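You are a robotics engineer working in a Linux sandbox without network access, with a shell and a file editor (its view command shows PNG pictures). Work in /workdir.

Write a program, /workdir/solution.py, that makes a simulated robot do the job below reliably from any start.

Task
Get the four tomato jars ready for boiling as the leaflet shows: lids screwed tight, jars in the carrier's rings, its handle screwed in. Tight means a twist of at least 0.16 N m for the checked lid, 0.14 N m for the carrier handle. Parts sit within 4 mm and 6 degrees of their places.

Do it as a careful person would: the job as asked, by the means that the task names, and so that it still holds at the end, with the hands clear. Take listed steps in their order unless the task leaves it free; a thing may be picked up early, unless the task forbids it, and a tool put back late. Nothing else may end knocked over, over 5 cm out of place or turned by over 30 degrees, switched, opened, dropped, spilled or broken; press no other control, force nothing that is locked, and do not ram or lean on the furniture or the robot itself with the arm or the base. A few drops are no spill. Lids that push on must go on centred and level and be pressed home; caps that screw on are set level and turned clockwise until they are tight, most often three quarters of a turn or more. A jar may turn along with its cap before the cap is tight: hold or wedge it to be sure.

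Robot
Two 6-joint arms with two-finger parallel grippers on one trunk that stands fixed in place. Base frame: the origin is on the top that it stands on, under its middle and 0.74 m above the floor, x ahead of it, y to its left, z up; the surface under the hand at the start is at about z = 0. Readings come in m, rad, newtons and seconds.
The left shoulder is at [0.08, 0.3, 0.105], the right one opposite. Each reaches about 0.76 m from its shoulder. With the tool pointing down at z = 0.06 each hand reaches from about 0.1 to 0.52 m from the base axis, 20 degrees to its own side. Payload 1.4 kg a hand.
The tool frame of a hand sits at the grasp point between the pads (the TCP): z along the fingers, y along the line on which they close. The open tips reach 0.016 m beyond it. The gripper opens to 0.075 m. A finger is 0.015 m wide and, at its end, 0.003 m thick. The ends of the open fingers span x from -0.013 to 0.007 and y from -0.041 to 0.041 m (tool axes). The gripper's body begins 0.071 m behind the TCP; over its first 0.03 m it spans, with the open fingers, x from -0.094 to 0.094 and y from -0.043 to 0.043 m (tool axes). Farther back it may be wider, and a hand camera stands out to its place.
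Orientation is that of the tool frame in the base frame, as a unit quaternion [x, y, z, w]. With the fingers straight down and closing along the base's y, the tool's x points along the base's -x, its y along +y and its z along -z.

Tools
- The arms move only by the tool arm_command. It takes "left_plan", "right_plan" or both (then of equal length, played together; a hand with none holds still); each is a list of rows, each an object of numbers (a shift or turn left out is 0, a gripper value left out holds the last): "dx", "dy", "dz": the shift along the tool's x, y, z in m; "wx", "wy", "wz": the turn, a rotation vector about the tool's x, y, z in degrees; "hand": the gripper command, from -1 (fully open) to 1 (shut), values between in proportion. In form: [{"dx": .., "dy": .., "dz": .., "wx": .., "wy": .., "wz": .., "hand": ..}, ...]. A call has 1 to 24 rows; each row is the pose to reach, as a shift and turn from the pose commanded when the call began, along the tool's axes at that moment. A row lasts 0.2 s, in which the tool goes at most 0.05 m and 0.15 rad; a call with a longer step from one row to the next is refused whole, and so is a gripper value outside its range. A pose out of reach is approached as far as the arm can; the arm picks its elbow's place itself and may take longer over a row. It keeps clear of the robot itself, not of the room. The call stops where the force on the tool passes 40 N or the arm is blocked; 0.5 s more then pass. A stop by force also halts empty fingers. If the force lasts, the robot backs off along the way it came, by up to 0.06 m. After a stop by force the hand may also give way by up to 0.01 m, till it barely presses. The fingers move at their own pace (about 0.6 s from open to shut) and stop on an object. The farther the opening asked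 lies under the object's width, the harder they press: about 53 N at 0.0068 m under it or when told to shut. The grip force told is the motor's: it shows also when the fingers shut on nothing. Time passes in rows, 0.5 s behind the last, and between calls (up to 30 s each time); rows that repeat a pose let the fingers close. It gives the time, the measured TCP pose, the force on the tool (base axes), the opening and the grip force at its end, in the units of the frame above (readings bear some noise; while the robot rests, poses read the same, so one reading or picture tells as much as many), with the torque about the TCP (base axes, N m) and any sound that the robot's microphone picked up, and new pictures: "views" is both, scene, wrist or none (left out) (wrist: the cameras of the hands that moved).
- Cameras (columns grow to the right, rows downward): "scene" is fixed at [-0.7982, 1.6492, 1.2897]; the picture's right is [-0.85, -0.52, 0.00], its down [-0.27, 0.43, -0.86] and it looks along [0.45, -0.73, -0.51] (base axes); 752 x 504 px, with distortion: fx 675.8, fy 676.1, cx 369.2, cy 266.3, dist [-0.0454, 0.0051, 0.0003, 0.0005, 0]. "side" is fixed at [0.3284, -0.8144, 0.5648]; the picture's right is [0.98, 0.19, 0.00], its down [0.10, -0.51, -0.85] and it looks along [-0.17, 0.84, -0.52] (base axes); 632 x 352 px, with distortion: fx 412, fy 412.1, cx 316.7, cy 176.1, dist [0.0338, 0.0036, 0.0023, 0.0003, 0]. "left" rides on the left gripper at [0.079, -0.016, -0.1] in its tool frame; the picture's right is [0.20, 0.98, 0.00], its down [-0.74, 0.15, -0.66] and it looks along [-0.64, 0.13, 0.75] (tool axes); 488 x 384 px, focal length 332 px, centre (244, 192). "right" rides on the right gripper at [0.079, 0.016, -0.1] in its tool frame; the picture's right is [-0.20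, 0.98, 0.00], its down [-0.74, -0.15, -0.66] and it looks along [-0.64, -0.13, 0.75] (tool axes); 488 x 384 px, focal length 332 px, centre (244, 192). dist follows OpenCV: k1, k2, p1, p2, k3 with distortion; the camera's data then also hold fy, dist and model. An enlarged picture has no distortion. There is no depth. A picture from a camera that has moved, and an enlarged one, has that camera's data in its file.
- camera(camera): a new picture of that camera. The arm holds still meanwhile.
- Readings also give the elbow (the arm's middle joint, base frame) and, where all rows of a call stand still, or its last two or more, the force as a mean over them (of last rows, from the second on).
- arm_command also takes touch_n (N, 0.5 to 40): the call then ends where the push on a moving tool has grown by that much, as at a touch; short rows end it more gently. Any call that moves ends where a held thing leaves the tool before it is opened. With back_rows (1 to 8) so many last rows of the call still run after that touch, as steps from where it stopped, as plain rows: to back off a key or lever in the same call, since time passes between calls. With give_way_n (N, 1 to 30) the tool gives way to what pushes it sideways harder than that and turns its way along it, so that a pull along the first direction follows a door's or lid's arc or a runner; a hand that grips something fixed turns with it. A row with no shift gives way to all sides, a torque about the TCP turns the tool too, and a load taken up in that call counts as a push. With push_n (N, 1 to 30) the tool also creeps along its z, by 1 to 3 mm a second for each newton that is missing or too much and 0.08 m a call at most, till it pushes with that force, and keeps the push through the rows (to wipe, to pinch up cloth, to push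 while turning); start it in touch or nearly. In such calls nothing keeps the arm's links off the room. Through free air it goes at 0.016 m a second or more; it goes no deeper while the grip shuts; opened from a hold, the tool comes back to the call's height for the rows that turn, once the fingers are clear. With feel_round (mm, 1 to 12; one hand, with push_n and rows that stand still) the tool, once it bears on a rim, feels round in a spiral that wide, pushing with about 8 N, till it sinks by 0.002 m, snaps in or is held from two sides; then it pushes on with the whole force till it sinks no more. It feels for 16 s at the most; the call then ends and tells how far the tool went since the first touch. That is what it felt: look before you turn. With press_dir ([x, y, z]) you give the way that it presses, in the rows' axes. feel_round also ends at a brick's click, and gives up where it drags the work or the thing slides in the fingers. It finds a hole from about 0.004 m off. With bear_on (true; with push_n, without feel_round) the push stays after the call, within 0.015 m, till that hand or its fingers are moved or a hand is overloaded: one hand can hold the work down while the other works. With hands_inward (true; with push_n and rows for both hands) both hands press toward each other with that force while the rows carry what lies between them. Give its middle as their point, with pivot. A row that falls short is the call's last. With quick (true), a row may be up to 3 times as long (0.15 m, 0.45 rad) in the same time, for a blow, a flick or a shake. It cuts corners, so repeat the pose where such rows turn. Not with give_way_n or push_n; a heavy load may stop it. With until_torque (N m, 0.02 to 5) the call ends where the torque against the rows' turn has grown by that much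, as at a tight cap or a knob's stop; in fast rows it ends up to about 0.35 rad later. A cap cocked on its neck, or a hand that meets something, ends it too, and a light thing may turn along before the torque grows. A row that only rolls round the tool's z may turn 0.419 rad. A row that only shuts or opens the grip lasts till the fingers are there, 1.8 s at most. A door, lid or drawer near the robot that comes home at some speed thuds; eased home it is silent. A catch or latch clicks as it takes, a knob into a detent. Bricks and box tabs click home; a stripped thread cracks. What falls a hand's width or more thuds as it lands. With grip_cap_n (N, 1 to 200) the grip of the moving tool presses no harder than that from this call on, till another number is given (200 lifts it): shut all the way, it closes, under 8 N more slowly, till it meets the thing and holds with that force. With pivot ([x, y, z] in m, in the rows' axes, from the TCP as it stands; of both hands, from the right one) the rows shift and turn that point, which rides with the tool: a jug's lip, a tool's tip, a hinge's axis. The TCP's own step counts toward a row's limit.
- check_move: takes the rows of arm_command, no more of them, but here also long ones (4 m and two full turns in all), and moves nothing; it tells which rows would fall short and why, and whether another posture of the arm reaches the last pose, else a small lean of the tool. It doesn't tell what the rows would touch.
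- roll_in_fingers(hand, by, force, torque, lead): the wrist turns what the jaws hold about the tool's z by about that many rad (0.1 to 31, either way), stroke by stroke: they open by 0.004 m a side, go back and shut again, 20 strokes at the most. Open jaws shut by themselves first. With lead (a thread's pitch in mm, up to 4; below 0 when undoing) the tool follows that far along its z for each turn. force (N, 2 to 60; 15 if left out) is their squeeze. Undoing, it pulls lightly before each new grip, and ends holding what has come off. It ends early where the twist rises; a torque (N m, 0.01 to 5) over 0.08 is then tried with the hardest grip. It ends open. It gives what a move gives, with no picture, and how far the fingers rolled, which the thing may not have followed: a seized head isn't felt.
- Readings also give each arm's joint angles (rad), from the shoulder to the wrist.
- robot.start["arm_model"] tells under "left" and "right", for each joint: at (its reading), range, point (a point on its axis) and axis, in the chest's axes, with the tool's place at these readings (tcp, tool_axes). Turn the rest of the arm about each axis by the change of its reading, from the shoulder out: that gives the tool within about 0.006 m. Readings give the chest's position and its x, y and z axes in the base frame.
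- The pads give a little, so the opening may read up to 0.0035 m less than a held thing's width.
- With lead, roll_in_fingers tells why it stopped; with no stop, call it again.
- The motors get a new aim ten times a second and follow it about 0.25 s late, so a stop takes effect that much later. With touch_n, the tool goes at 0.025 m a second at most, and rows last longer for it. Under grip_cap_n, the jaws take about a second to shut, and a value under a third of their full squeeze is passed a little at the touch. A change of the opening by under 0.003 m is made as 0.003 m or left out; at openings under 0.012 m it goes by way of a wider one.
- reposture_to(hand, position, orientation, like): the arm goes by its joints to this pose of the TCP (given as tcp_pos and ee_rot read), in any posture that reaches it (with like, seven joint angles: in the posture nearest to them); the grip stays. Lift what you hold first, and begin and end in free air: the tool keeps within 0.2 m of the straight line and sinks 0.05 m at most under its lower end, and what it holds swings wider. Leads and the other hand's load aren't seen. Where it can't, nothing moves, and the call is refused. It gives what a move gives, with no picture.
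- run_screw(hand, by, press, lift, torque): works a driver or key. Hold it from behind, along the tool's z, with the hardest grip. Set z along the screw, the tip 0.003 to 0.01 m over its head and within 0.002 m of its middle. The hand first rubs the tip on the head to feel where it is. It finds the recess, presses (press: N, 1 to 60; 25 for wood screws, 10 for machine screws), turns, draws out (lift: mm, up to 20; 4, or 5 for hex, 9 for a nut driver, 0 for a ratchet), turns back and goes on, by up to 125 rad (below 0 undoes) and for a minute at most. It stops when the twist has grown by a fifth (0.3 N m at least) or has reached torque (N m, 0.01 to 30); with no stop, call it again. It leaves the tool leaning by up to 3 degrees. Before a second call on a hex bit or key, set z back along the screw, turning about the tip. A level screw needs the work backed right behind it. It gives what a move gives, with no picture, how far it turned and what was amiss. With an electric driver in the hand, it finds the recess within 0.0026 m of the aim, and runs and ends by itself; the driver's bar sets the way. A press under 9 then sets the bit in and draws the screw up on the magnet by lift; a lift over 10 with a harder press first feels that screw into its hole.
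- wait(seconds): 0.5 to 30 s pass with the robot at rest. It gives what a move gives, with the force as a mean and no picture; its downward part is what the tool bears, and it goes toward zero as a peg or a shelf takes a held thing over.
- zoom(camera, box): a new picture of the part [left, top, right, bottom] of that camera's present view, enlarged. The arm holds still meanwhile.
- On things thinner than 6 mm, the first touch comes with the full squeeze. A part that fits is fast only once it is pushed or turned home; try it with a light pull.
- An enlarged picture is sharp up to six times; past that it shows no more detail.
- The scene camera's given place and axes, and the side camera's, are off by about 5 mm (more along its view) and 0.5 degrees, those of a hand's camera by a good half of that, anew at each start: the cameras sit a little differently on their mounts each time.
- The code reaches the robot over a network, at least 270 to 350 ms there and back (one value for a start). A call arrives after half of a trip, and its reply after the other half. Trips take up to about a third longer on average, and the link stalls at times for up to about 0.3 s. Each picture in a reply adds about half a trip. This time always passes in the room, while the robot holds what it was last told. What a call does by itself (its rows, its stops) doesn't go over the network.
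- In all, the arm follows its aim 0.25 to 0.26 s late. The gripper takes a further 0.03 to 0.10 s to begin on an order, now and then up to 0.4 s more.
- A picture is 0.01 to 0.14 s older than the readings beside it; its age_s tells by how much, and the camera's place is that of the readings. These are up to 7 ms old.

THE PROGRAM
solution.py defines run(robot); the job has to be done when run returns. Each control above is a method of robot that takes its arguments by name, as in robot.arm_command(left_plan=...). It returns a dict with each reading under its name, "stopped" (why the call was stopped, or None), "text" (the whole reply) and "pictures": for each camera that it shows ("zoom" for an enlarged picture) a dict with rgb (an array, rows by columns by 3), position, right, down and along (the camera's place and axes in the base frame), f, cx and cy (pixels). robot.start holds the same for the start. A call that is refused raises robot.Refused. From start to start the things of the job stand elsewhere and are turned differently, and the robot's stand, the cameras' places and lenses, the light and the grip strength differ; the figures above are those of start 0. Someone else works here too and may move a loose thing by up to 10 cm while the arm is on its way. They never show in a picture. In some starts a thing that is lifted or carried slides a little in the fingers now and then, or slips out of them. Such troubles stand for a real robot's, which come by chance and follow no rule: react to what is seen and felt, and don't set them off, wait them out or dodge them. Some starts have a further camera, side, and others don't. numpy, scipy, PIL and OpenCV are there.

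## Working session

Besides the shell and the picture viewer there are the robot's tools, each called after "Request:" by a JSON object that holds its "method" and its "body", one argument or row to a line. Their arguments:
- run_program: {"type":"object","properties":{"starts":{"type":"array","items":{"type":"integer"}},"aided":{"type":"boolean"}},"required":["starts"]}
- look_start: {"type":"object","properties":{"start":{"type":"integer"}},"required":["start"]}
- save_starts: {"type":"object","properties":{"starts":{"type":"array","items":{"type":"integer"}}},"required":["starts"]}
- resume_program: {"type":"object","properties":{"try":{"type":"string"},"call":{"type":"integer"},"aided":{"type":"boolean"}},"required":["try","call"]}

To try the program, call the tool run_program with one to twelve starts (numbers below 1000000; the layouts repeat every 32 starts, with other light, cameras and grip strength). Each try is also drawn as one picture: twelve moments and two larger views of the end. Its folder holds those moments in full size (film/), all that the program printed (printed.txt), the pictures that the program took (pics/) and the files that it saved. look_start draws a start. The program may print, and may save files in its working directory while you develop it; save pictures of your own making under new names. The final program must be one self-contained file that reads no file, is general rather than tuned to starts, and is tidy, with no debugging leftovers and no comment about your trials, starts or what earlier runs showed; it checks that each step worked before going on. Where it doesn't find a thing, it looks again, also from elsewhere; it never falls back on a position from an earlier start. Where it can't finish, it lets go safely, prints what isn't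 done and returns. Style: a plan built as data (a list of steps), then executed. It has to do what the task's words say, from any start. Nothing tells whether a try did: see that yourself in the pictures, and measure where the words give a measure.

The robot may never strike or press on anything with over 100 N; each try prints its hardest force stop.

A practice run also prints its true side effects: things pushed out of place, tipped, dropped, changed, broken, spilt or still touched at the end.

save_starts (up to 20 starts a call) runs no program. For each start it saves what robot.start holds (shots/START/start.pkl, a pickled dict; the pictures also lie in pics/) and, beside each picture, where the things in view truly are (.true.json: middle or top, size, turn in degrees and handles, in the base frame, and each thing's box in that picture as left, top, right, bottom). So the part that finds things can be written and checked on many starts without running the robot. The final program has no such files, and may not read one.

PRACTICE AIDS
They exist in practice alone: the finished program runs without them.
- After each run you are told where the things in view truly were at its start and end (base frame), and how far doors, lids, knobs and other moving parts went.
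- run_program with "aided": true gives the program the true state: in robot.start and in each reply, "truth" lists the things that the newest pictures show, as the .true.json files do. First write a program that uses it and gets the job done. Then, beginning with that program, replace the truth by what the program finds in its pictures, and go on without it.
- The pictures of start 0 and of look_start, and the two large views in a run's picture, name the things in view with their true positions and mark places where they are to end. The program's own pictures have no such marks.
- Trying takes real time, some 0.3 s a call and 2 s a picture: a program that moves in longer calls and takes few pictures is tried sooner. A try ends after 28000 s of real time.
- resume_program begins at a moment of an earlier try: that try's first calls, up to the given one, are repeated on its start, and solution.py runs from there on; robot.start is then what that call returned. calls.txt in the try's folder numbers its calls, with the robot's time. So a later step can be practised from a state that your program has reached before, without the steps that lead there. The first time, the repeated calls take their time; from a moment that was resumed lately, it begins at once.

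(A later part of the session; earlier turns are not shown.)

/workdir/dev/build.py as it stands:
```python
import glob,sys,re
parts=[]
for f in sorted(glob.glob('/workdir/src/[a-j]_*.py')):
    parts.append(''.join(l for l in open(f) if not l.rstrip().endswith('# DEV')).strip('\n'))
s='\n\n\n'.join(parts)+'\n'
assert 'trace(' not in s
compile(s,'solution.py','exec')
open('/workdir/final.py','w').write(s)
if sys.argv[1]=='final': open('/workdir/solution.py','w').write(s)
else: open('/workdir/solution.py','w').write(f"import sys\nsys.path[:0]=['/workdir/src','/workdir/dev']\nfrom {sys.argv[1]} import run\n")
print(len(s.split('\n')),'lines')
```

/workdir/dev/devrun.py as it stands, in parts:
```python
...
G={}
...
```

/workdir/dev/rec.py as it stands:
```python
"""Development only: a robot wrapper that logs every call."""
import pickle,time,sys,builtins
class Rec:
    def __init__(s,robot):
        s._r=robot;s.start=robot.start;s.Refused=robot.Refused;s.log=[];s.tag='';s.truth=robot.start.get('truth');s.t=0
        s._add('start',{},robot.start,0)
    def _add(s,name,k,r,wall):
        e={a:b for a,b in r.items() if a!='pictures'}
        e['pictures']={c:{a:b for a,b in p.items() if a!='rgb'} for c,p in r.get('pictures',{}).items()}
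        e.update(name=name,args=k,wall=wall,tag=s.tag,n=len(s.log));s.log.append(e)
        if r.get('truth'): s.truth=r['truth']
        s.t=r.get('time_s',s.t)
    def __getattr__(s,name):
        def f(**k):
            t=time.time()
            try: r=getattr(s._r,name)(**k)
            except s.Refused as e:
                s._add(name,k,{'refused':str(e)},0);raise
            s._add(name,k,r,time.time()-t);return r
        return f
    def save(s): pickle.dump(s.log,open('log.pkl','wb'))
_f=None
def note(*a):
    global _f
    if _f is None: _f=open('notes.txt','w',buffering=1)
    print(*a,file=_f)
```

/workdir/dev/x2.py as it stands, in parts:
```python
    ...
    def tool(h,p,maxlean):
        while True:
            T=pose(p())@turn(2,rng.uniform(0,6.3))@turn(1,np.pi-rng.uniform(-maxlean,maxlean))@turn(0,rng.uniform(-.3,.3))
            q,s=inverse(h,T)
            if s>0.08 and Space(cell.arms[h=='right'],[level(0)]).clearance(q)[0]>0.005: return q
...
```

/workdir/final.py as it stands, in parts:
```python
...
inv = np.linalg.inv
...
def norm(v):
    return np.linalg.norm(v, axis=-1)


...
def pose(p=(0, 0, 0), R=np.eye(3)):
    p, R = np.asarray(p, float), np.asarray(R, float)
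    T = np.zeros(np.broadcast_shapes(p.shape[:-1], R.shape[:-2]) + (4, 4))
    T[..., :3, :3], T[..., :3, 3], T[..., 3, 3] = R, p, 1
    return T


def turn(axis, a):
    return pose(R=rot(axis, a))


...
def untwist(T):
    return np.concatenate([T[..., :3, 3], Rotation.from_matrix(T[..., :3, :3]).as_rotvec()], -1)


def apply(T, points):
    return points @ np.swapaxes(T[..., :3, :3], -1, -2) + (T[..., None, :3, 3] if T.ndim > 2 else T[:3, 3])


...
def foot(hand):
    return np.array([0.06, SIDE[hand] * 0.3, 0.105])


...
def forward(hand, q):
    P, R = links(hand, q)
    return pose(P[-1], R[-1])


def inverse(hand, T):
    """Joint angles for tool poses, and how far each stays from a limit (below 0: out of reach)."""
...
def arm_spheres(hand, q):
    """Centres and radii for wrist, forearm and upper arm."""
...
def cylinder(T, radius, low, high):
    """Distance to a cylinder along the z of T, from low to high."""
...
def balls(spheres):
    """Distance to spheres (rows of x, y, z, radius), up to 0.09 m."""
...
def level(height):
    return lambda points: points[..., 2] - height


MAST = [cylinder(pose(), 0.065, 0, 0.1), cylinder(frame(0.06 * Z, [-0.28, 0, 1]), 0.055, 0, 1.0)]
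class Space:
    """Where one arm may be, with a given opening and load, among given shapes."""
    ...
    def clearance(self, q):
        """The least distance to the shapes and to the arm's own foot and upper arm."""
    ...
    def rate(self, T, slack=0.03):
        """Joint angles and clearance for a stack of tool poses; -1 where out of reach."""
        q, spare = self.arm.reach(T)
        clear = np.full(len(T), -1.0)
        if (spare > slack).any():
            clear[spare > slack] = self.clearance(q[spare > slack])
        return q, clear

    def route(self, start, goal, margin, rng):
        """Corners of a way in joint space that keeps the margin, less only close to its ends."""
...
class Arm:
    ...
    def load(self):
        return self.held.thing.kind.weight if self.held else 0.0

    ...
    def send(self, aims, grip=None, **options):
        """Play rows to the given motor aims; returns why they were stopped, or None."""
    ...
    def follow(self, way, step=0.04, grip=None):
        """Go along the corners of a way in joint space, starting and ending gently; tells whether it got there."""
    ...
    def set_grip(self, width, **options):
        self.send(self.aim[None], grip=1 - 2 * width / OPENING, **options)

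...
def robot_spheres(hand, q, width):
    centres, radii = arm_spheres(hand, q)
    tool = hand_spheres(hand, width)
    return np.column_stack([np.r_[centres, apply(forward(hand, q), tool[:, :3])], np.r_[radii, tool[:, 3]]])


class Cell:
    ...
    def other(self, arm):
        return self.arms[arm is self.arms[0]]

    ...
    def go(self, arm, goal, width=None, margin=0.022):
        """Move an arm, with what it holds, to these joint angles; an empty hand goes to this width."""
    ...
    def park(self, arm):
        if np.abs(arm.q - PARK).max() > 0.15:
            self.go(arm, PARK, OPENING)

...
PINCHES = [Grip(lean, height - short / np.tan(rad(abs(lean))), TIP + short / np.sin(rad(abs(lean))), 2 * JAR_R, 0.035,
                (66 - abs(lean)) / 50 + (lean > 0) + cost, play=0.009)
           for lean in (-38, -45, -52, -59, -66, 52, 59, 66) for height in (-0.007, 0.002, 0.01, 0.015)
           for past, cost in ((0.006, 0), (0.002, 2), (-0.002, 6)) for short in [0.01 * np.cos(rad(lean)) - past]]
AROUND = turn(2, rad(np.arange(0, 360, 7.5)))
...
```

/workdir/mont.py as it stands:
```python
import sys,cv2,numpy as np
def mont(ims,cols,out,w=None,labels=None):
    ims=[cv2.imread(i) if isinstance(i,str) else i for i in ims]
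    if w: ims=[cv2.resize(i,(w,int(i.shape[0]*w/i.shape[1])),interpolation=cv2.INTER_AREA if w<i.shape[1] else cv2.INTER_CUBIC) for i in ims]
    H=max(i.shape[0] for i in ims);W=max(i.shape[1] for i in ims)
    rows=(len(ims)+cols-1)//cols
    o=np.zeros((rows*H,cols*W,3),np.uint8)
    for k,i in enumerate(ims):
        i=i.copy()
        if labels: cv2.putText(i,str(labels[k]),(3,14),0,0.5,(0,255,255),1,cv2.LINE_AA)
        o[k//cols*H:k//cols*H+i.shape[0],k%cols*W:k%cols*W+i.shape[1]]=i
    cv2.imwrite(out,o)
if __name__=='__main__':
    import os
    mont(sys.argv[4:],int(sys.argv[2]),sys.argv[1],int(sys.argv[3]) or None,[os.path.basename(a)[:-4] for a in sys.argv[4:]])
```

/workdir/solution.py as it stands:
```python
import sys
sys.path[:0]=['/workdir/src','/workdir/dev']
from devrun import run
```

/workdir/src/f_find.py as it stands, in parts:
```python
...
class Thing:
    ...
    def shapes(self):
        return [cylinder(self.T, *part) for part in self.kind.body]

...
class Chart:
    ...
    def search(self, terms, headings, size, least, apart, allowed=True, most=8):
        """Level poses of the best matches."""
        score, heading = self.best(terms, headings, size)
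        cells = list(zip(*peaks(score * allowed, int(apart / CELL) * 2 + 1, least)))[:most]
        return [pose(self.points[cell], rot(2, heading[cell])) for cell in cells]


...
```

```bash
cd /workdir/dev; cat > t43.py <<'E'
from dv import *
def grp(k): return ['wrist3','wrist2a','wrist2b','elbowb','fore6','fore11','fore16','fore20','up6','up11','up16','up21','elbow'][k] if k<13 else 'finger' if k<13+2*len(FINGER) else 'palm%d'%(k-13-2*len(FINGER))
for run,n in (('026_start22',404),('026_start22',399),('026_start29',776),('026_start3',342),('026_start3',412),('026_start29',151),('026_start6',126),('025_start29',152)):
    e=pickle.load(open(f'/workdir/runs/{run}/log.pkl','rb'))[n];h='left' if 'left_plan' in e['args'] else 'right'
    S={k:robot_spheres(k,np.delete(e[k+'_joint angles'],2) if k+'_joint angles' in e else inverse(k,pose(e[k+'_tcp_pos'],Rotation.from_quat(e[k+'_ee_rot']).as_matrix()))[0],e[k+'_width']) for k in SIDE}
    a,b=S[h],S[OTHER[h]]
    if 'other arm' in e['text'] or run=='026_start22':
        D=norm(a[:,None,:3]-b[:,:3])-a[:,3:]-b[:,3];o=np.dstack(np.unravel_index(np.argsort(D,None),D.shape))[0];seen=[]
        for i,j in o:
            if (grp(i)[:4],grp(j)[:4]) not in [s[:2] for s in seen]: seen.append((grp(i)[:4],grp(j)[:4],grp(i),grp(j),round(D[i,j]*1e3)))
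        print(run,n,[s[2:] for s in seen[:6]])
    else:
        D=np.array([m(a[:,:3])-a[:,3] for m in MAST]);o=np.argsort(D.min(0))[:4];print(run,n,h,[(grp(i),int(D[:,i].argmin()),round(D[:,i].min()*1e3),(a[i,:3]*1e3).round().tolist()) for i in o])
E
python3 t43.py
```

```text
026_start22 404 [('finger', 'palm16', 8), ('palm11', 'palm16', 12), ('finger', 'finger', 19), ('wrist3', 'fore11', 38), ('wrist3', 'palm16', 43), ('wrist3', 'elbowb', 44)]
026_start22 399 [('finger', 'palm16', 13), ('palm11', 'palm16', 22), ('finger', 'finger', 32), ('wrist3', 'fore6', 44), ('wrist3', 'elbowb', 45), ('wrist3', 'palm16', 54)]
026_start29 776 [('finger', 'palm16', 16), ('wrist3', 'elbowb', 47), ('wrist3', 'fore6', 49), ('palm11', 'palm16', 50), ('finger', 'elbowb', 56), ('finger', 'fore11', 60)]
026_start3 342 left [('finger', 0, 29, [42.0, -93.0, 118.0]), ('finger', 0, 32, [40.0, -98.0, 104.0]), ('finger', 0, 33, [62.0, -87.0, 117.0]), ('finger', 0, 37, [61.0, -92.0, 102.0])]
026_start3 412 left [('finger', 0, 37, [60.0, -93.0, 118.0]), ('finger', 0, 39, [57.0, -97.0, 103.0]), ('finger', 0, 43, [54.0, -101.0, 87.0]), ('finger', 0, 47, [52.0, -104.0, 71.0])]
026_start29 151 right [('finger', 0, 29, [31.0, -101.0, 100.0]), ('finger', 0, 29, [43.0, -94.0, 116.0]), ('wrist3', 1, 31, [-44.0, -129.0, 172.0]), ('finger', 0, 32, [55.0, -90.0, 107.0])]
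026_start6 126 right [('wrist3', 1, 24, [-34.0, -123.0, 165.0]), ('finger', 0, 40, [45.0, -108.0, 94.0]), ('finger', 0, 41, [58.0, -101.0, 109.0]), ('finger', 0, 42, [32.0, -115.0, 79.0])]
025_start29 152 right [('wrist3', 1, 23, [-55.0, -119.0, 157.0]), ('finger', 0, 33, [24.0, -107.0, 85.0]), ('finger', 0, 33, [37.0, -103.0, 101.0]), ('finger', 0, 34, [11.0, -110.0, 71.0])]
```

View /workdir/start0/pics/000_side.png

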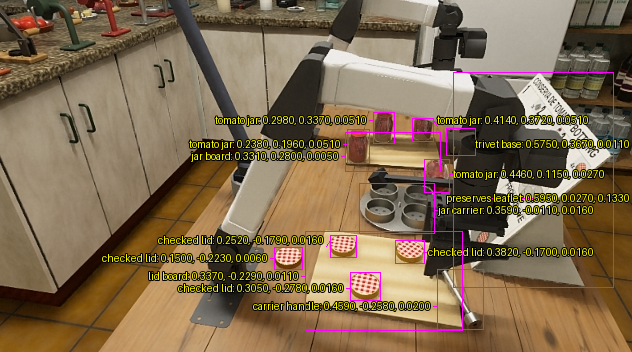

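```bash
cd /workdir/dev; cat > x7.py <<'E'
from devrun import *
def check(r,arm,qs):
    steps=untwist(inv(arm.aim)@forward(arm.hand,qs))*np.r_[np.ones(3),np.full(3,np.degrees(1))]
    rows=[dict(zip(("dx","dy","dz","wx","wy","wz"),map(float,s))) for s in steps]
    try: return r.check_move(**{arm.hand+'_plan':rows})['text']
    except r.Refused as e: return 'REFUSED '+str(e)
def probe(cell,arm,shapes,targets,n,out,tag):
    r=G['robot'];rng=cell.rng;q0=inverse(arm.hand,arm.aim)[0];o=cell.other(arm);qo=inverse(o.hand,o.aim)[0]
    sp=Space(arm,shapes,arm.width);q,sl=inverse(arm.hand,targets);q=q[sl>.1];q=q[Space(arm,[level(-.01)]).clearance(q)>.01]
    c=sp.clearance(q);bad=q[(c<-.005)&(c>-.03)][:n];good=q[c>.06];allsp=Space(arm,MAST+[level(-.05),balls(robot_spheres(o.hand,qo,o.width))])
    for b in bad:
        g=good[(np.abs(good-b)@[.4,.4,.35,.25,.2,.15]).argmin()];way=allsp.route(q0,g,.055,rng)
        if not way or len(way)>4: continue
        pre=np.vstack([np.linspace(a,c,9//(len(way)-1)+1)[1:] for a,c in zip(way,way[1:])]);qs=np.vstack([pre,np.linspace(g,b,25-len(pre))[1:]])
        out.append(dict(tag=tag,hand=arm.hand,qs=qs,qo=qo,qor=inverse(o.hand,o.read)[0],w=arm.width,wo=o.width,text=check(r,arm,qs)))
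    pickle.dump(out,open('probe.pkl','wb'))
@runner
def run(cell):
    rng=cell.rng=np.random.default_rng(int(os.getcwd().split('start')[-1]));out=[]
    for arm in cell.arms: arm.follow([arm.q,arm.q-[0,.35,0,0,0,0]])
    for arm in cell.arms: cell.park(arm)
    def rand(n,c,s,lean): return pose(c+rng.uniform(-1,1,(n,3))*s)@turn(2,rng.uniform(0,6.3,n))@turn(1,np.pi-rng.uniform(-lean,lean,n))@turn(0,rng.normal(0,.15,n))
    for arm in cell.arms: probe(cell,arm,MAST,rand(30000,np.array([.1,0,.11]),[.13,.22,.1],1.),60,out,'body')
    for k in range(6):
        h=cell.arms[k%2];t=cell.other(h);cell.park(t)
        for _ in range(50):
            c=np.array([rng.uniform(.2,.42),rng.uniform(-.18,.18),.17]);T=pose(c)@AROUND@PINCHES[rng.integers(len(PINCHES))].T
            q,cl=Space(h,cell.shapes(h)).rate(T,.1)
            if (cl>.03).any(): break
        cell.go(h,rng.permutation(q[cl>.03])[0],.056);t.set_grip(.066);h.send(h.aim[None])
        probe(cell,t,[balls(robot_spheres(h.hand,inverse(h.hand,h.aim)[0],h.width))],rand(30000,c+[0,0,.1],[.1,.1,.09],.8),45,out,'arm')
    print(len(out),out[0]['text'][:400],out[-1]['text'][:400])
E
cd ..; python3 dev/build.py x7
```

```text
2172 lines
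```

Request:
{"method": "run_program", "body": {
  "starts": [1,11],
  "aided": true
}}

```text
start 1: the program ran to its end; ended at 47 s after 7 calls; force stops 0; side effects: none; picture: runs/027_start1/film.png
truly, at the start (base frame, m): jar carrier middle [0.325, 0.136, 0.016], turned -95.0 degrees; tomato jar middle [0.208, 0.419, 0.051], turned 24.0 degrees; tomato jar middle [0.236, 0.3, 0.051], turned -13.0 degrees; tomato jar middle [0.394, 0.458, 0.051], turned -143.0 degrees; tomato jar middle [0.427, 0.33, 0.051], turned 72.0 degrees; checked lid middle [0.318, -0.02, 0.014], turned -75.0 degrees; checked lid middle [0.214, -0.226, 0.016], turned -34.0 degrees; checked lid middle [0.428, -0.034, 0.015], turned 87.0 degrees; checked lid middle [0.321, -0.227, 0.016], turned -110.0 degrees; carrier handle middle [0.312, -0.099, 0.024], turned 128.0 degrees; jar board middle [0.336, 0.362, 0.005], turned -88.0 degrees; lid board middle [0.319, -0.129, 0.011], turned -90.0 degrees; preserves leaflet middle [0.598, 0.113, 0.133], turned -89.0 degrees; trivet base middle [0.575, 0.467, 0.011], turned -90.0 degrees
truly, at the end (base frame, m): jar carrier middle [0.325, 0.136, 0.016], turned -95.0 degrees; tomato jar middle [0.208, 0.419, 0.051], turned 24.0 degrees; tomato jar middle [0.236, 0.3, 0.051], turned -13.0 degrees; tomato jar middle [0.394, 0.458, 0.051], turned -143.0 degrees; tomato jar middle [0.427, 0.33, 0.051], turned 72.0 degrees; checked lid middle [0.318, -0.02, 0.014], turned -75.0 degrees; checked lid middle [0.214, -0.226, 0.016], turned -34.0 degrees; checked lid middle [0.428, -0.034, 0.015], turned 87.0 degrees; checked lid middle [0.321, -0.227, 0.016], turned -110.0 degrees; carrier handle middle [0.312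, -0.099, 0.024], turned 128.0 degrees; lid board middle [0.319, -0.129, 0.011], turned -90.0 degrees; preserves leaflet middle [0.598, 0.113, 0.133], turned -89.0 degrees
 try: job(cell)
         ~~~^^^^^^
  File "/workdir/dev/x7.py", line 31, in run
    probe(cell,t,[balls(robot_spheres(h.hand,inverse(h.hand,h.aim)[0],h.width))],rand(30000,c+[0,0,.1],[.1,.1,.09],.8),45,out,'arm')
    ~~~~~^^^^^^^^^^^^^^^^^^^^^^^^^^^^^^^^^^^^^^^^^^^^^^^^^^^^^^^^^^^^^^^^^^^^^^^^^^^^^^^^^^^^^^^^^^^^^^^^^^^^^^^^^^^^^^^^^^^^^^^^^^^
  File "/workdir/dev/x7.py", line 12, in probe
    g=good[(np.abs(good-b)@[.4,.4,.35,.25,.2,.15]).argmin()];way=allsp.route(q0,g,.055,rng)
           ~~~~~~~~~~~~~~~~~~~~~~~~~~~~~~~~~~~~~~~~~~~~~~^^
ValueError: attempt to get argmin of an empty sequence

t 47 cpu 141

start 11: the program ran to its end; ended at 50 s after 8 calls; force stops 0; side effects: none; picture: runs/027_start11/film.png
truly, at the start (base frame, m): jar carrier middle [0.358, 0.097, 0.016], turned -179.0 degrees; tomato jar middle [0.241, 0.424, 0.051], turned -103.0 degrees; tomato jar middle [0.293, 0.268, 0.051], turned 95.0 degrees; tomato jar middle [0.346, 0.383, 0.051], turned 116.0 degrees; tomato jar middle [0.375, 0.285, 0.051], turned 135.0 degrees; checked lid middle [0.206, -0.128, 0.014], turned -69.0 degrees; checked lid middle [0.219, -0.241, 0.015], turned 7.0 degrees; checked lid middle [0.359, -0.121, 0.016], turned -116.0 degrees; checked lid middle [0.441, -0.233, 0.016], turned 125.0 degrees; carrier handle middle [0.276, -0.088, 0.02], turned 100.0 degrees; jar board middle [0.325, 0.339, 0.005], turned -81.0 degrees; lid board middle [0.344, -0.163, 0.011], turned -91.0 degrees; trivet base middle [0.575, 0.417, 0.011], turned -90.0 degrees; preserves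 leaflet middle [0.598, 0.021, 0.133], turned -90.0 degrees; oak stave middle [0.34, 0.464, -0.212], turned -90.0 degrees; oak stave middle [0.275, 0.464, -0.212], turned -90.0 degrees
truly, at the end (base frame, m): jar carrier middle [0.358, 0.097, 0.016], turned -179.0 degrees; tomato jar middle [0.241, 0.424, 0.051], turned -103.0 degrees; tomato jar middle [0.293, 0.268, 0.051], turned 95.0 degrees; tomato jar middle [0.346, 0.383, 0.051], turned 116.0 degrees; tomato jar middle [0.375, 0.285, 0.051], turned 135.0 degrees; checked lid middle [0.206, -0.128, 0.014], turned -69.0 degrees; checked lid middle [0.219, -0.241, 0.015], turned 7.0 degrees; checked lid middle [0.359, -0.121, 0.016], turned -116.0 degrees; checked lid middle [0.441, -0.233, 0.016], turned 125.0 degrees; carrier handle middle [0.276, -0.088, 0.02], turned 100.0 degrees; lid board middle [0.344, -0.163, 0.011], turned -91.0 degrees; preserves leaflet middle [0.598, 0.021, 0.133], turned -90.0 degrees
 try: job(cell)
         ~~~^^^^^^
  File "/workdir/dev/x7.py", line 31, in run
    probe(cell,t,[balls(robot_spheres(h.hand,inverse(h.hand,h.aim)[0],h.width))],rand(30000,c+[0,0,.1],[.1,.1,.09],.8),45,out,'arm')
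    ~~~~~^^^^^^^^^^^^^^^^^^^^^^^^^^^^^^^^^^^^^^^^^^^^^^^^^^^^^^^^^^^^^^^^^^^^^^^^^^^^^^^^^^^^^^^^^^^^^^^^^^^^^^^^^^^^^^^^^^^^^^^^^^^
  File "/workdir/dev/x7.py", line 12, in probe
    g=good[(np.abs(good-b)@[.4,.4,.35,.25,.2,.15]).argmin()];way=allsp.route(q0,g,.055,rng)
           ~~~~~~~~~~~~~~~~~~~~~~~~~~~~~~~~~~~~~~~~~~~~~~^^
ValueError: attempt to get argmin of an empty sequence

t 50 cpu 141
```

```bash
cd /workdir/dev; python3 - <<'E'
s=open('x7.py').read()
s=s.replace("def probe(","""class Sp(Space):
    def clearance(s,q):
        q=np.atleast_2d(q);a,ar=arm_spheres(s.hand,q);c=np.concatenate([apply(forward(s.hand,q),s.tool[:,:3]),a],1);r=np.r_[s.tool[:,3],ar]
        return np.minimum(np.minimum.reduce([(f(c)-r).min(-1) for f in s.shapes]),s.own.clearance(q)*3)
def sp_(arm,shapes,w):
    s=Sp(arm,shapes,w);s.own=Space(arm,[level(-1)]);return s
def balls(S):
    def d(p):
        f=p.reshape(-1,3);return (np.sqrt(np.maximum((f**2).sum(1)[:,None]+(S[:,:3]**2).sum(1)-2*f@S[:,:3].T,0))-S[:,3]).min(1).reshape(p.shape[:-1])
    return d
def probe(""")
s=s.replace("sp=Space(arm,shapes,arm.width)","sp=sp_(arm,shapes,arm.width)").replace("q=q[Space(arm,[level(-.01)]).clearance(q)>.01]","q=q[Space(arm,[level(-.03)]).clearance(q)>.025][:2500]")
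s=s.replace("allsp=Space(arm,MAST+[level(-.05),balls(robot_spheres(o.hand,qo,o.width))])","allsp=sp_(arm,MAST+[level(-.08),balls(robot_spheres(o.hand,qo,o.width))],arm.width)").replace("for b in bad:","for b in bad[:len(good)]:").replace("way=allsp.route(q0,g,.055,rng)","way=next((w for w in ([q0,g],[q0,g-[0,.4,0,0,0,0],g]) if min(allsp.clearance(np.linspace(a,c,20)).min() for a,c in zip(w,w[1:]))>.05),None)").replace("bad=q[(c<-.005)&(c>-.03)][:n]","bad=q[(c<-.005)&(c>-.03)][:2*n]")
open('x7.py','w').write(s)
E
cat > /tmp/t.py <<'E'
import sys,os;sys.path[:0]=['/workdir/src','/workdir/dev'];os.chdir('/tmp')
from x7 import *
import x7
class R:
    Refused=KeyError;start=pickle.load(open('/workdir/shots/1/start.pkl','rb'))
    def check_move(s,**k): return {'text':''}
G['robot']=R();cell=Cell(R());out=[]
for a in cell.arms: a.aim=a.read=forward(a.hand,PARK)
rng=cell.rng
def rand(n,c,s,lean): return pose(c+rng.uniform(-1,1,(n,3))*s)@turn(2,rng.uniform(0,6.3,n))@turn(1,np.pi-rng.uniform(-lean,lean,n))@turn(0,rng.normal(0,.15,n))
t=time.time();probe(cell,cell.arms[0],MAST,rand(30000,np.array([.1,0,.11]),[.13,.22,.1],1.),60,out,'body');print(len(out),time.time()-t)
h=cell.arms[1];c=np.array([.3,0,.17]);q,cl=Space(h,cell.shapes(h)).rate(pose(c)@AROUND@PINCHES[40].T,.1);h.aim=forward('right',q[cl>.03][0])
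probe(cell,cell.arms[0],[x7.balls(robot_spheres(h.hand,inverse(h.hand,h.aim)[0],h.width))],rand(30000,c+[0,0,.1],[.1,.1,.09],.8),45,out,'arm');print(len(out),time.time()-t)
E
python3 /tmp/t.py
```

```text
113 0.563647985458374Traceback (most recent call last):
  File "/tmp/t.py", line 12, in <module>
    h=cell.arms[1];c=np.array([.3,0,.17]);q,cl=Space(h,cell.shapes(h)).rate(pose(c)@AROUND@PINCHES[40].T,.1);h.aim=forward('right',q[cl>.03][0])
                                                                                                                                   ~~~~~~~~~^^^
IndexError: index 0 is out of bounds for axis 0 with size 0
```

```bash
cd /workdir/dev; sed -i 's/PINCHES\[40\]/PINCHES[14]/; s/0,.17\]/0,.15]/' /tmp/t.py; sed -i 's/cl>.03/cl>.02/g; s/,.17\])/,.15])/' x7.py /tmp/t.py; python3 /tmp/t.py
```

```text
113 0.5308499336242676
132 1.0481610298156738
```

```bash
cd /workdir/dev; sed -i 's/for k in range(6):/for k in range(14):/; s/,.8),45,out/,.8),70,out/' x7.py; sed -i "s/    def rand(n/    cell.mapped=True;cell.things=[Thing(JAR,pose(x['centre'])) for x in G['robot'].truth if x['name']=='tomato jar']\n    def rand(n/" x7.py
```

```text
(no output)
```

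Request:
{"method": "run_program", "body": {
  "starts": [1],
  "aided": true
}}

```text
start 1: the program ran to its end; ended at 540 s after 965 calls; force stops 0; side effects: none; picture: runs/028_start1/film.png
truly, at the start (base frame, m): jar carrier middle [0.325, 0.136, 0.016], turned -95.0 degrees; tomato jar middle [0.208, 0.419, 0.051], turned 24.0 degrees; tomato jar middle [0.236, 0.3, 0.051], turned -13.0 degrees; tomato jar middle [0.394, 0.458, 0.051], turned -143.0 degrees; tomato jar middle [0.427, 0.33, 0.051], turned 72.0 degrees; checked lid middle [0.318, -0.02, 0.014], turned -75.0 degrees; checked lid middle [0.214, -0.226, 0.016], turned -34.0 degrees; checked lid middle [0.428, -0.034, 0.015], turned 87.0 degrees; checked lid middle [0.321, -0.227, 0.016], turned -110.0 degrees; carrier handle middle [0.312, -0.099, 0.024], turned 128.0 degrees; jar board middle [0.336, 0.362, 0.005], turned -88.0 degrees; lid board middle [0.319, -0.129, 0.011], turned -90.0 degrees; preserves leaflet middle [0.598, 0.113, 0.133], turned -89.0 degrees; trivet base middle [0.575, 0.467, 0.011], turned -90.0 degrees
truly, at the end (base frame, m): jar carrier middle [0.325, 0.136, 0.016], turned -95.0 degrees; tomato jar middle [0.208, 0.419, 0.051], turned 24.0 degrees; tomato jar middle [0.236, 0.3, 0.051], turned -13.0 degrees; tomato jar middle [0.394, 0.458, 0.051], turned -143.0 degrees; tomato jar middle [0.427, 0.33, 0.051], turned 72.0 degrees; checked lid middle [0.318, -0.02, 0.014], turned -75.0 degrees; checked lid middle [0.214, -0.226, 0.016], turned -34.0 degrees; checked lid middle [0.428, -0.034, 0.015], turned 87.0 degrees; checked lid middle [0.321, -0.227, 0.016], turned -110.0 degrees; carrier handle middle [0.312, -0.099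, 0.024], turned 128.0 degrees; lid board middle [0.319, -0.129, 0.011], turned -90.0 degrees; jar board middle [0.336, 0.362, 0.005], turned -88.0 degrees; preserves leaflet middle [0.598, 0.113, 0.133], turned -89.0 degrees
901 every row is in reach right hand would fall short: row 24 (row 24: the arm would meet the other arm; short by 0.008 m and 0.017 rad; no clear posture reaches the last pose from here; it does with the tool turned by [0.035, -0.244, -0.105] rad about the base axes)
t 540 cpu 14
```

```bash
cd /workdir/dev; cat > t44.py <<'E'
from dv import *
import re,collections
O=pickle.load(open('/workdir/runs/028_start1/probe.pkl','rb'))
def grp(k): return ['wrist3','wrist2a','wrist2b','elbowb','fore6','fore11','fore16','fore20','up6','up11','up16','up21','elbow'][k] if k<13 else 'finger' if k<13+2*len(FINGER) else 'palm%d'%(k-13-2*len(FINGER))
B=collections.defaultdict(list);FREE=collections.defaultdict(list)
for o in O:
    m=re.search(r'\(row (\d+): ([^;]*); short by ([\d.]+) m and ([\d.]+) rad',o['text'])
    if not m: FREE[o['tag']].append(dict(o,q=o['qs'][-1])) if 'every' in o['text'] else 0;continue
    k=int(m[1])-1
    if k<9: B['early',m[2]].append(o);continue
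    a,b=o['qs'][k-1:k+1];d=untwist(inv(forward(o['hand'],a))@forward(o['hand'],b))
    f=(float(m[3])*norm(d[:3])+float(m[4])*norm(d[3:]))/(d@d);o['q']=b+(a-b)*min(f,1);o['f']=f;B[o['tag'],m[2]].append(o)
if __name__=='__main__':
  print({k:len(v) for k,v in B.items()},{k:len(v) for k,v in FREE.items()})
  G=collections.defaultdict(list)
  for o in B['body',"the arm would meet the robot's body"]:
    a=robot_spheres(o['hand'],o['q'],o['w']);D=np.array([m(a[:,:3])-a[:,3] for m in MAST]);i=D.min(0).argmin();G[grp(i),int(D[:,i].argmin())].append(D.min())
  for o in B['arm',"the arm would meet the other arm"]:
    a=robot_spheres(o['hand'],o['q'],o['w']);b=robot_spheres(OTHER[o['hand']],o['qo'],o['wo']);D=norm(a[:,None,:3]-b[:,:3])-a[:,3:]-b[:,3];i,j=np.unravel_index(D.argmin(),D.shape);G[tuple(sorted([grp(i),grp(j)]))].append(D.min())
  for k,v in sorted(G.items(),key=lambda x:-len(x[1]))[:30]: print(k,len(v),np.percentile(v,[0,10,50,90,100]).round(3)*1e3)
E
python3 t44.py
```

```text
{('body', 'joint 4, 6 at its end (1 is at the shoulder)'): 1, ('body', 'the arm would meet the other arm'): 17, ('early', 'joint 6 at its end (1 is at the shoulder)'): 17, ('early', 'joint 4 at its end (1 is at the shoulder)'): 34, ('body', "the arm would meet the robot's body"): 34, ('body', 'joint 4 at its end (1 is at the shoulder)'): 7, ('early', 'joint 4, 6 at its end (1 is at the shoulder)'): 8, ('body', 'joint 6 at its end (1 is at the shoulder)'): 3, ('early', "the arm would meet the robot's body"): 4, ('arm', 'the arm would meet the other arm'): 187, ('arm', 'joint 4 at its end (1 is at the shoulder)'): 10} {'body': 104, 'arm': 475}
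('palm16', 'wrist3') 36 [-19. -17. -11.  -1.   4.]
('finger', 0) 20 [-32. -21. -11.  48.  52.]
('finger', 'finger') 16 [-14. -12.  -9.  -5.   4.]
('palm12', 'palm16') 15 [-41. -31. -23. -18. -17.]
('finger', 'wrist3') 10 [-11.  -9.   2.   9.  10.]
('finger', 'palm12') 10 [-28. -28. -21. -18. -17.]
('finger', 'palm0') 8 [-21. -20. -10.  -1.  -1.]
('finger', 'palm16') 8 [-26. -23. -18. -10.  -3.]
('finger', 1) 7 [-27. -24. -18.   4.  19.]
('finger', 'palm2') 6 [-24. -21. -13.  -5.   1.]
('finger', 'palm10') 6 [-22. -20. -11.  -3.  -2.]
('palm16', 0) 5 [-13.  -7.   7.  23.  34.]
('finger', 'palm9') 5 [-19. -19. -17. -15. -14.]
('finger', 'palm3') 4 [-22. -20. -14. -12. -12.]
('finger', 'palm15') 4 [-24. -22. -18.  -8.  -4.]
('palm10', 'palm16') 4 [-31. -29. -23. -18. -17.]
('finger', 'palm6') 3 [-17. -17. -15. -15. -15.]
('finger', 'palm11') 3 [-19. -18. -11.  -5.  -3.]
('palm11', 'palm16') 3 [-25. -25. -25. -15. -12.]
('finger', 'palm8') 3 [-20. -19. -13.  -7.  -6.]
('palm13', 'palm16') 3 [-16. -15. -12.  -8.  -7.]
('finger', 'palm1') 2 [-20. -19. -15. -12. -11.]
('palm0', 'palm7') 2 [-22. -21. -20. -19. -18.]
('palm15', 'palm9') 2 [-28. -27. -22. -18. -17.]
('palm1', 'palm17') 2 [-24. -23. -22. -21. -20.]
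('palm16', 'palm5') 2 [-30. -29. -27. -24. -23.]
('palm2', 'palm9') 2 [-24. -23. -20. -17. -16.]
('palm10', 'palm2') 2 [-28. -27. -24. -22. -21.]
('palm16', 'palm9') 2 [-29. -28. -23. -18. -17.]
('palm15', 0) 1 [79. 79. 79. 79. 79.]
```

```bash
cd /workdir/dev; cat > t45.py <<'E'
from t44 import *
bs=B['body',"the arm would meet the robot's body"]
for run,n in (('026_start3',342),('026_start3',412),('026_start3',482),('026_start29',151),('026_start6',126),('025_start29',152)):
    e=pickle.load(open(f'/workdir/runs/{run}/log.pkl','rb'))[n];h='left' if 'left_plan' in e['args'] else 'right'
    bs.append(dict(hand=h,w=e[h+'_width'],f=9,q=inverse(h,pose(e[h+'_tcp_pos'],Rotation.from_quat(e[h+'_ee_rot']).as_matrix()))[0]))
R=[]
for o in bs:
    a=robot_spheres(o['hand'],o['q'],o['w']);D=np.array([m(a[:,:3])-a[:,3] for m in MAST]);i=D.min(0).argmin()
    arm=A();arm.hand=o['hand'];own=Space(arm,[level(-1)],o['w']).clearance(o['q'])[0]
    R.append((round(D.min()*1e3),grp(i),int(D[:,i].argmin()),(a[i]*1e3).round().astype(int).tolist(),'own',round(own*1e3),'f',round(o['f'],1),o['hand'][0]))
for r in sorted(R): print(*r)
E
python3 t45.py
```

```text
-33 palm16 1 [9, 3, 179, 19] own 161 f 0.7 r
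-32 finger 0 [33, -12, 70, 2] own 95 f 1.0 r
-28 finger 0 [35, 11, 74, 2] own 120 f 0.5 r
-27 finger 1 [8, -7, 137, 2] own 136 f 1.2 r
-22 finger 1 [22, -3, 150, 12] own 138 f 0.7 l
-21 finger 0 [51, 15, 79, 9] own 103 f 0.6 l
-21 finger 1 [18, 22, 104, 2] own 112 f 0.2 l
-19 finger 0 [21, -51, 85, 9] own 139 f 0.8 l
-18 finger 1 [38, -6, 106, 12] own 67 f 0.9 l
-17 finger 0 [58, -15, 74, 12] own 166 f 0.7 l
-16 finger 0 [51, 21, 80, 6] own 115 f 0.7 r
-15 finger 0 [45, 29, 86, 4] own 50 f 0.4 l
-14 finger 0 [34, -44, 87, 4] own 154 f 75.0 l
-13 palm16 0 [65, 28, 59, 19] own 165 f 1.9 r
-12 finger 0 [24, -52, 73, 4] own 80 f 0.9 r
-11 finger 0 [35, -44, 47, 2] own 103 f 0.8 r
-11 finger 0 [52, 21, 43, 2] own 82 f 0.4 l
-10 finger 1 [19, -47, 109, 12] own 79 f 89.3 r
-8 finger 0 [39, -44, 47, 2] own 78 f 107.6 r
-8 finger 0 [59, -5, 43, 2] own 113 f 0.9 r
-7 finger 1 [32, 16, 161, 12] own 164 f 130.7 r
1 palm16 0 [40, 72, 109, 19] own 171 f 0.0 r
3 finger 0 [70, -1, 52, 2] own 133 f 163.9 r
4 finger 0 [73, 34, 102, 12] own 169 f 91.5 r
7 finger 0 [71, -44, 106, 12] own 104 f 70.2 r
7 palm16 0 [63, 61, 111, 19] own 171 f 1.2 r
8 palm16 0 [-26, -88, 75, 19] own 170 f 1.0 l
19 finger 1 [3, -71, 153, 2] own 62 f 88.7 r
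23 wrist3 1 [-55, -119, 157, 44] own 36 f 9 r
24 wrist3 1 [-35, -123, 165, 44] own 27 f 9 r
27 finger 0 [75, -66, 118, 12] own 42 f 0.7 r
28 finger 0 [31, -101, 100, 12] own 35 f 9 r
29 finger 0 [42, -93, 118, 12] own 173 f 9 l
34 palm16 0 [106, 51, 102, 19] own 171 f 1.7 r
37 finger 0 [60, -92, 117, 12] own 176 f 9 l
43 palm16 1 [-9, -114, 181, 19] own 183 f 9 l
48 finger 0 [108, 42, 131, 12] own 165 f 119.1 r
49 finger 0 [108, 44, 126, 9] own 164 f 149.2 r
52 finger 0 [79, 102, 79, 12] own 46 f 1.5 l
79 palm15 0 [108, 110, 139, 19] own 37 f 103.0 l
```

```bash
cd /workdir/dev; cat > t46.py <<'E'
from t44 import *
bs=[o for o in B['body',"the arm would meet the robot's body"] if o['f']<3]
for run,n in (('026_start3',342),('026_start3',412),('026_start3',482),('026_start29',151),('026_start6',126),('025_start29',152)):
    e=pickle.load(open(f'/workdir/runs/{run}/log.pkl','rb'))[n];h='left' if 'left_plan' in e['args'] else 'right'
    bs.append(dict(hand=h,w=e[h+'_width'],f=9,q=inverse(h,pose(e[h+'_tcp_pos'],Rotation.from_quat(e[h+'_ee_rot']).as_matrix()))[0]))
F=[robot_spheres(o['hand'],q,o['w']) for o in FREE['body'] for q in o['qs'][9:]];F=np.array(F)
def dist(a): return np.array([m(a[...,:3])-a[...,3] for m in MAST]).min(0)
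idx=list(range(13))+list(range(13+2*len(FINGER),F.shape[1]))
print([grp(i) for i in idx]);print((dist(F).min(0)[idx]*1e3).round().astype(int))
for o in bs:
    a=robot_spheres(o['hand'],o['q'],o['w']);d=dist(a)
    if d.min()>0: print((d[idx]*1e3).round().astype(int),o['q'].round(1))
E
python3 t46.py
```

```text
['wrist3', 'wrist2a', 'wrist2b', 'elbowb', 'fore6', 'fore11', 'fore16', 'fore20', 'up6', 'up11', 'up16', 'up21', 'elbow', 'palm0', 'palm1', 'palm2', 'palm3', 'palm4', 'palm5', 'palm6', 'palm7', 'palm8', 'palm9', 'palm10', 'palm11', 'palm12', 'palm13', 'palm14', 'palm15', 'palm16', 'palm17', 'palm18', 'palm19']
[-28 -14 -25  51  33   4  -9  -3 147 130 105  84  58 -13 -24 -15  -6  -5   1 -12  13   6 -21  -6 -10   3   1  -7 -16 -35 -26 -25 -15]
[ 76 133 104 169 164 148 136 129 186 192 192 193 186  70 101 132  64  96 128  61  93 125  62  93 125  79  86  98 100 108 115 107 102] [1.2 0.2 2.2 1.3 1.5 0.4]
[ 91  56  33  78  64  43  34  37 162 152 135 121  98 129 115 106 109  94  84  91  74  62  75  56  42  63  65  56 112   8  21  30  44] [1.6 0.5 1.6 0.7 2.  1. ]
[ 79 130 150 319 290 249 210 179 222 260 293 324 347  61  91 117  57  82 110  49  77 106  48  76 106  79  93 105  94 109 112 104 101] [ 1.4 -0.7  2.7  0.3  1.8  0.1]
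[143  79 104 107 101  86  81  85 167 161 149 139 121 159 173 189 137 152 170 116 132 152  96 113 135 124 122 114 171  34  61  79 100] [ 1.4  0.4  1.6  0.5  1.5 -0.1]
[136  70  94  96  89  73  69  74 164 157 142 131 111 172 173 178 149 150 155 125 126 132 102 103 110 120 115 106 172   1  39  64  90] [1.5 0.5 1.5 0.5 1.6 0.3]
[130  65  89  95  87  69  63  68 164 157 143 131 111 167 173 183 144 150 161 120 128 140  97 106 119 122 111 100 171   7  44  68  93] [1.5 0.5 1.5 0.5 1.7 0.1]
[125 106  84  85  82  70  71  81 160 150 133 119  97 125  98  73 116  88  61 110  80  52 106  76  48  82  90  94 104 100 102  99  99] [1.5 0.6 1.4 1.1 1.5 1.8]
[139 117  96  74  76  69  75  89 156 143 123 107  84 143 121 102 129 105  84 116  90  67 105  78  54  94 103 107 127  66  78  84  94] [1.5 0.6 1.2 1.2 1.5 1.4]
[175 155 137  61  76  82 100 122 146 127 105  86  64 164 149 138 145 128 116 126 109  95 110  90  75 115 132 142 155  43  70  88 108] [1.4 0.8 0.9 1.4 1.4 0.9]
[ 31  89  78 277 241 199 157 125 212 244 268 292 309 103  74  45  99  68  39  97  67  38 100  71  45  64  81  91  79 118 117 108 103] [ 2.1 -0.4  2.6  0.9  2.4 -1.6]
[ 24  75  67 265 229 187 145 113 210 239 261 283 298 112  81  51 108  76  45 107  76  44 110  80  51  68  81  86  83 130 127 117 109] [ 2.1 -0.4  2.6  1.   2.4 -1.5]
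[ 23  57  43 232 196 157 118  87 203 226 241 257 265 102  70  39 100  68  37 102  71  41 108  78  52  62  72  78  73 132 127 115 106] [ 2.1 -0.2  2.5  1.1  2.4 -1.2]
```

```bash
cd /workdir/dev; cat > x8.py <<'E'
from x7 import *
import re
@runner
def run(cell):
    r=G['robot'];out=[]
    for arm in cell.arms: arm.follow([arm.q,arm.q-[0,.35,0,0,0,0]])
    for arm in cell.arms: cell.park(arm)
    for run,n in (('026_start3',342),('026_start29',151)):
        e=pickle.load(open(f'/workdir/runs/{run}/log.pkl','rb'))[n];h='left' if 'left_plan' in e['args'] else 'right';arm=cell.arms[h=='right']
        R=Rotation.from_quat(e[h+'_ee_rot']).as_matrix();q0=inverse(h,arm.aim)[0]
        for x in np.arange(-.02,.19,.02):
            row=[]
            for y in np.arange(-.24,.09,.02):
                z=np.linspace(.22,-.005,16);qs,sl=inverse(h,pose(np.column_stack([x+0*z,y+0*z,z]),R));ok=sl>.02;qs,z=qs[ok],z[ok]
                if len(qs)<3: row.append('   .');continue
                t=check(r,arm,np.vstack([np.linspace(q0,qs[0],9)[1:],qs]));m=re.search(r'\(row (\d+): ([^;]*); short by ([\d.]+) m',t)
                row.append('   -' if not m else '   j' if 'meet' not in m[2] else '   E' if int(m[1])<=9 else ('%4d' if 'body' in m[2] else '%3do')%((z[int(m[1])-9]+float(m[3]))*1e3))
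            note('%4d'%round(x*1e3),''.join(row))
        note()
E
cd ..; python3 dev/build.py x8
```

```text
2172 lines
```

Request:
{"method": "run_program", "body": {
  "starts": [1],
  "aided": true
}}

```text
start 1: the program ran to its end; ended at 130 s after 314 calls; force stops 0; side effects: none; picture: runs/029_start1/film.png
truly, at the start (base frame, m): jar carrier middle [0.325, 0.136, 0.016], turned -95.0 degrees; tomato jar middle [0.208, 0.419, 0.051], turned 24.0 degrees; tomato jar middle [0.236, 0.3, 0.051], turned -13.0 degrees; tomato jar middle [0.394, 0.458, 0.051], turned -143.0 degrees; tomato jar middle [0.427, 0.33, 0.051], turned 72.0 degrees; checked lid middle [0.318, -0.02, 0.014], turned -75.0 degrees; checked lid middle [0.214, -0.226, 0.016], turned -34.0 degrees; checked lid middle [0.428, -0.034, 0.015], turned 87.0 degrees; checked lid middle [0.321, -0.227, 0.016], turned -110.0 degrees; carrier handle middle [0.312, -0.099, 0.024], turned 128.0 degrees; jar board middle [0.336, 0.362, 0.005], turned -88.0 degrees; lid board middle [0.319, -0.129, 0.011], turned -90.0 degrees; preserves leaflet middle [0.598, 0.113, 0.133], turned -89.0 degrees; trivet base middle [0.575, 0.467, 0.011], turned -90.0 degrees
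truly, at the end (base frame, m): jar carrier middle [0.325, 0.136, 0.016], turned -95.0 degrees; tomato jar middle [0.208, 0.419, 0.051], turned 24.0 degrees; tomato jar middle [0.236, 0.3, 0.051], turned -13.0 degrees; tomato jar middle [0.394, 0.458, 0.051], turned -143.0 degrees; tomato jar middle [0.427, 0.33, 0.051], turned 72.0 degrees; checked lid middle [0.318, -0.02, 0.014], turned -75.0 degrees; checked lid middle [0.214, -0.226, 0.016], turned -34.0 degrees; checked lid middle [0.428, -0.034, 0.015], turned 87.0 degrees; checked lid middle [0.321, -0.227, 0.016], turned -110.0 degrees; carrier handle middle [0.312, -0.099, 0.024], turned 128.0 degrees; jar board middle [0.336, 0.362, 0.005], turned -88.0 degrees; lid board middle [0.319, -0.129, 0.011], turned -90.0 degrees
t 10 cpu 2
```

```bash
cd /workdir; python3 -c "print('     '+''.join('%4d'%y for y in range(-240,90,20)))"; cat runs/029_start1/notes.txt
```

```text
     -240-220-200-180-160-140-120-100 -80 -60 -40 -20   0  20  40  60  80
 -20    E   E   E   E   E   E   E   E   E   E   E   E   E   E   E   E  61
   0    E   E   E   E   E   E   E   E   E 180   E 206   E   E   E   E  61
  20    E   E   E   E   E   E   E   E   E 123 168 155 170   E   E 183  60
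  40    E   E   E   E   E   E   E  23  68 108 120 120 110 180 175 124   -
  60    E   E   E   E   E   E   E   -  29  67  67  67  64 120 118  67   -
  80    E   E   E   E   E   E   -   -   -   -   -   -   0  61  59  15   -
 100    .   E   E   E   E   E   -   -   -   -   -   -   -   5   5   -   -
 120    .   E   E   E   -   -   -   -   -   -   -   -   -   -   -   -   -
 140    .   E 85o   -   -   -   -   -   -   -   -   -   -   -   -   -   -
 160    . 25o   -   -   -   -   -   -   -   -   -   -   -   -   -   -   -
 180    .   .   -   -   -   -   -   -   -   -   -   -   -   -   -   -   -

 -20    .   .   .   j   j   j   j   j   j   j   j   j   j   j   j   j   j
   0    .   .   .   j   j   j   j   j   j   j   j   j   j   j   j   j   j
  20    .   .   .   j   j   j   j   j   j   j   j   j   j   j   j   j   j
  40    .   .   .   j   j   j   j   j   j   j   j   j   j   j   j   j   j
  60    .   .   j   j   j   j   j   j   j   j   j   j   j   j   j   j   j
  80    .   .   E   j   j   j   j   j   j   j   j   j   j   j   j   j   j
 100    .   .   E   E   j   j   j   j   j   j   j   j   j   j   j   j   j
 120    .   .   E   E   j   j   j   j   j   j   j   j   j   j   j   j   j
 140    .   .   .   .   j   j   j   j   j   j   j   j   j   .   .   .   .
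 160    .   .   .   .   j   j   j   j   .   .   .   .   .   .   .   .   .
 180    .   .   .   .   .   .   .   .   .   .   .   .   .   .   .   .   .
```

```bash
cd /workdir/dev; cat >> t46.py <<'E'
print()
for o in bs:
    a=robot_spheres(o['hand'],o['q'],o['w'])
    if dist(a).min()>.01:
        for h in SIDE:
            d=cylinder(pose(foot(h)),0,-.1,0)(a[:,:3])-a[:,3];d[8:13]=9;i=d.argmin()
            if d[i]<.13: print(o['hand'],h,grp(i),((a[i,:3]-foot(h)*[1,1,0])*1e3).round(),round(d[i]*1e3),o['q'].round(2))
        ar,rr=arm_spheres(o['hand'],o['q']);D=norm(a[13:,None,:3]-ar[3:])-a[13:,3:]-rr[3:];i,j=np.unravel_index(D.argmin(),D.shape);print('   self',grp(i+13),grp(j+3),round(D.min()*1e3))
E
python3 t46.py | sed -n '/^$/,$p'
```

```text
left left finger [ 43. -87.  41.] 95 [1.16 0.18 2.2  1.3  1.49 0.38]
   self palm14 fore20 25
right right palm16 [  7. 119.  69.] 100 [ 1.39 -0.66  2.7   0.26  1.79  0.08]
   self palm14 fore20 46
right left finger [ 24. -90. 119.] 88 [ 1.42  0.45  1.59  0.46  1.52 -0.1 ]
   self palm14 fore20 44
left right finger [  8. 117. 127.] 107 [1.48 0.55 1.38 1.11 1.53 1.76]
   self palm14 fore20 31
left right finger [ 10. 112. 127.] 103 [1.48 0.63 1.25 1.17 1.53 1.36]
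   self palm14 fore20 29
left right finger [ 40.  84. 114.] 81 [1.44 0.83 0.94 1.38 1.41 0.93]
   self palm14 fore20 22
right right palm0 [-26. 118.  87.] 104 [ 2.12 -0.41  2.64  0.91  2.41 -1.56]
   self palm14 fore20 37
right right palm0 [-21. 110.  88.] 95 [ 2.06 -0.36  2.61  1.01  2.36 -1.48]
   self palm14 fore20 35
right right finger [-27. 114.  70.] 105 [ 2.14 -0.23  2.53  1.13  2.36 -1.15]
   self palm14 fore20 31
```

```bash
cd /workdir/dev; cat > x8.py <<'E'
from x7 import *
@runner
def run(cell):
    r=G['robot'];out=[];rng=cell.rng
    for arm in cell.arms: arm.follow([arm.q,arm.q-[0,.35,0,0,0,0]])
    for arm in cell.arms: cell.park(arm)
    def rand(n,c,s,lean): return pose(c+rng.uniform(-1,1,(n,3))*s)@turn(2,rng.uniform(0,6.3,n))@turn(1,np.pi-rng.uniform(-lean,lean,n))@turn(0,rng.normal(0,.1,n))
    arm=cell.arms[0];h='left';q0=inverse(h,arm.aim)[0];sp=sp_(arm,MAST,OPENING)
    for c,n in((foot('left'),900),(foot('right')+[.05,.1,0],300)):
        T=rand(100000,c*[1,1,0],[.2,.22,0],.8);z=np.linspace(.17,0.005,16);qs,sl=inverse(h,pose(z[:,None]*Z)@T[:,None]);k=0
        for q,s in zip(qs,sl):
            if s[-1]<.05 or k>=n: continue
            q=q[np.cumprod(s[::-1]>.05)[::-1]>0]
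            if len(q)<6 or sp.clearance(q).min()<0: continue
            d=cylinder(pose(foot('left' if c[1]>0 else 'right')),0,-.1,0)(apply(forward(h,q[-1]),sp.tool[:,:3])).min()
            if d>.14: continue
            k+=1;q=np.vstack([np.linspace(q0,q[0],9)[1:],q]);out.append(dict(qs=q,text=check(r,arm,q),side=c[1]>0))
    pickle.dump(out,open('probe.pkl','wb'))
E
```

```text
(no output)
```

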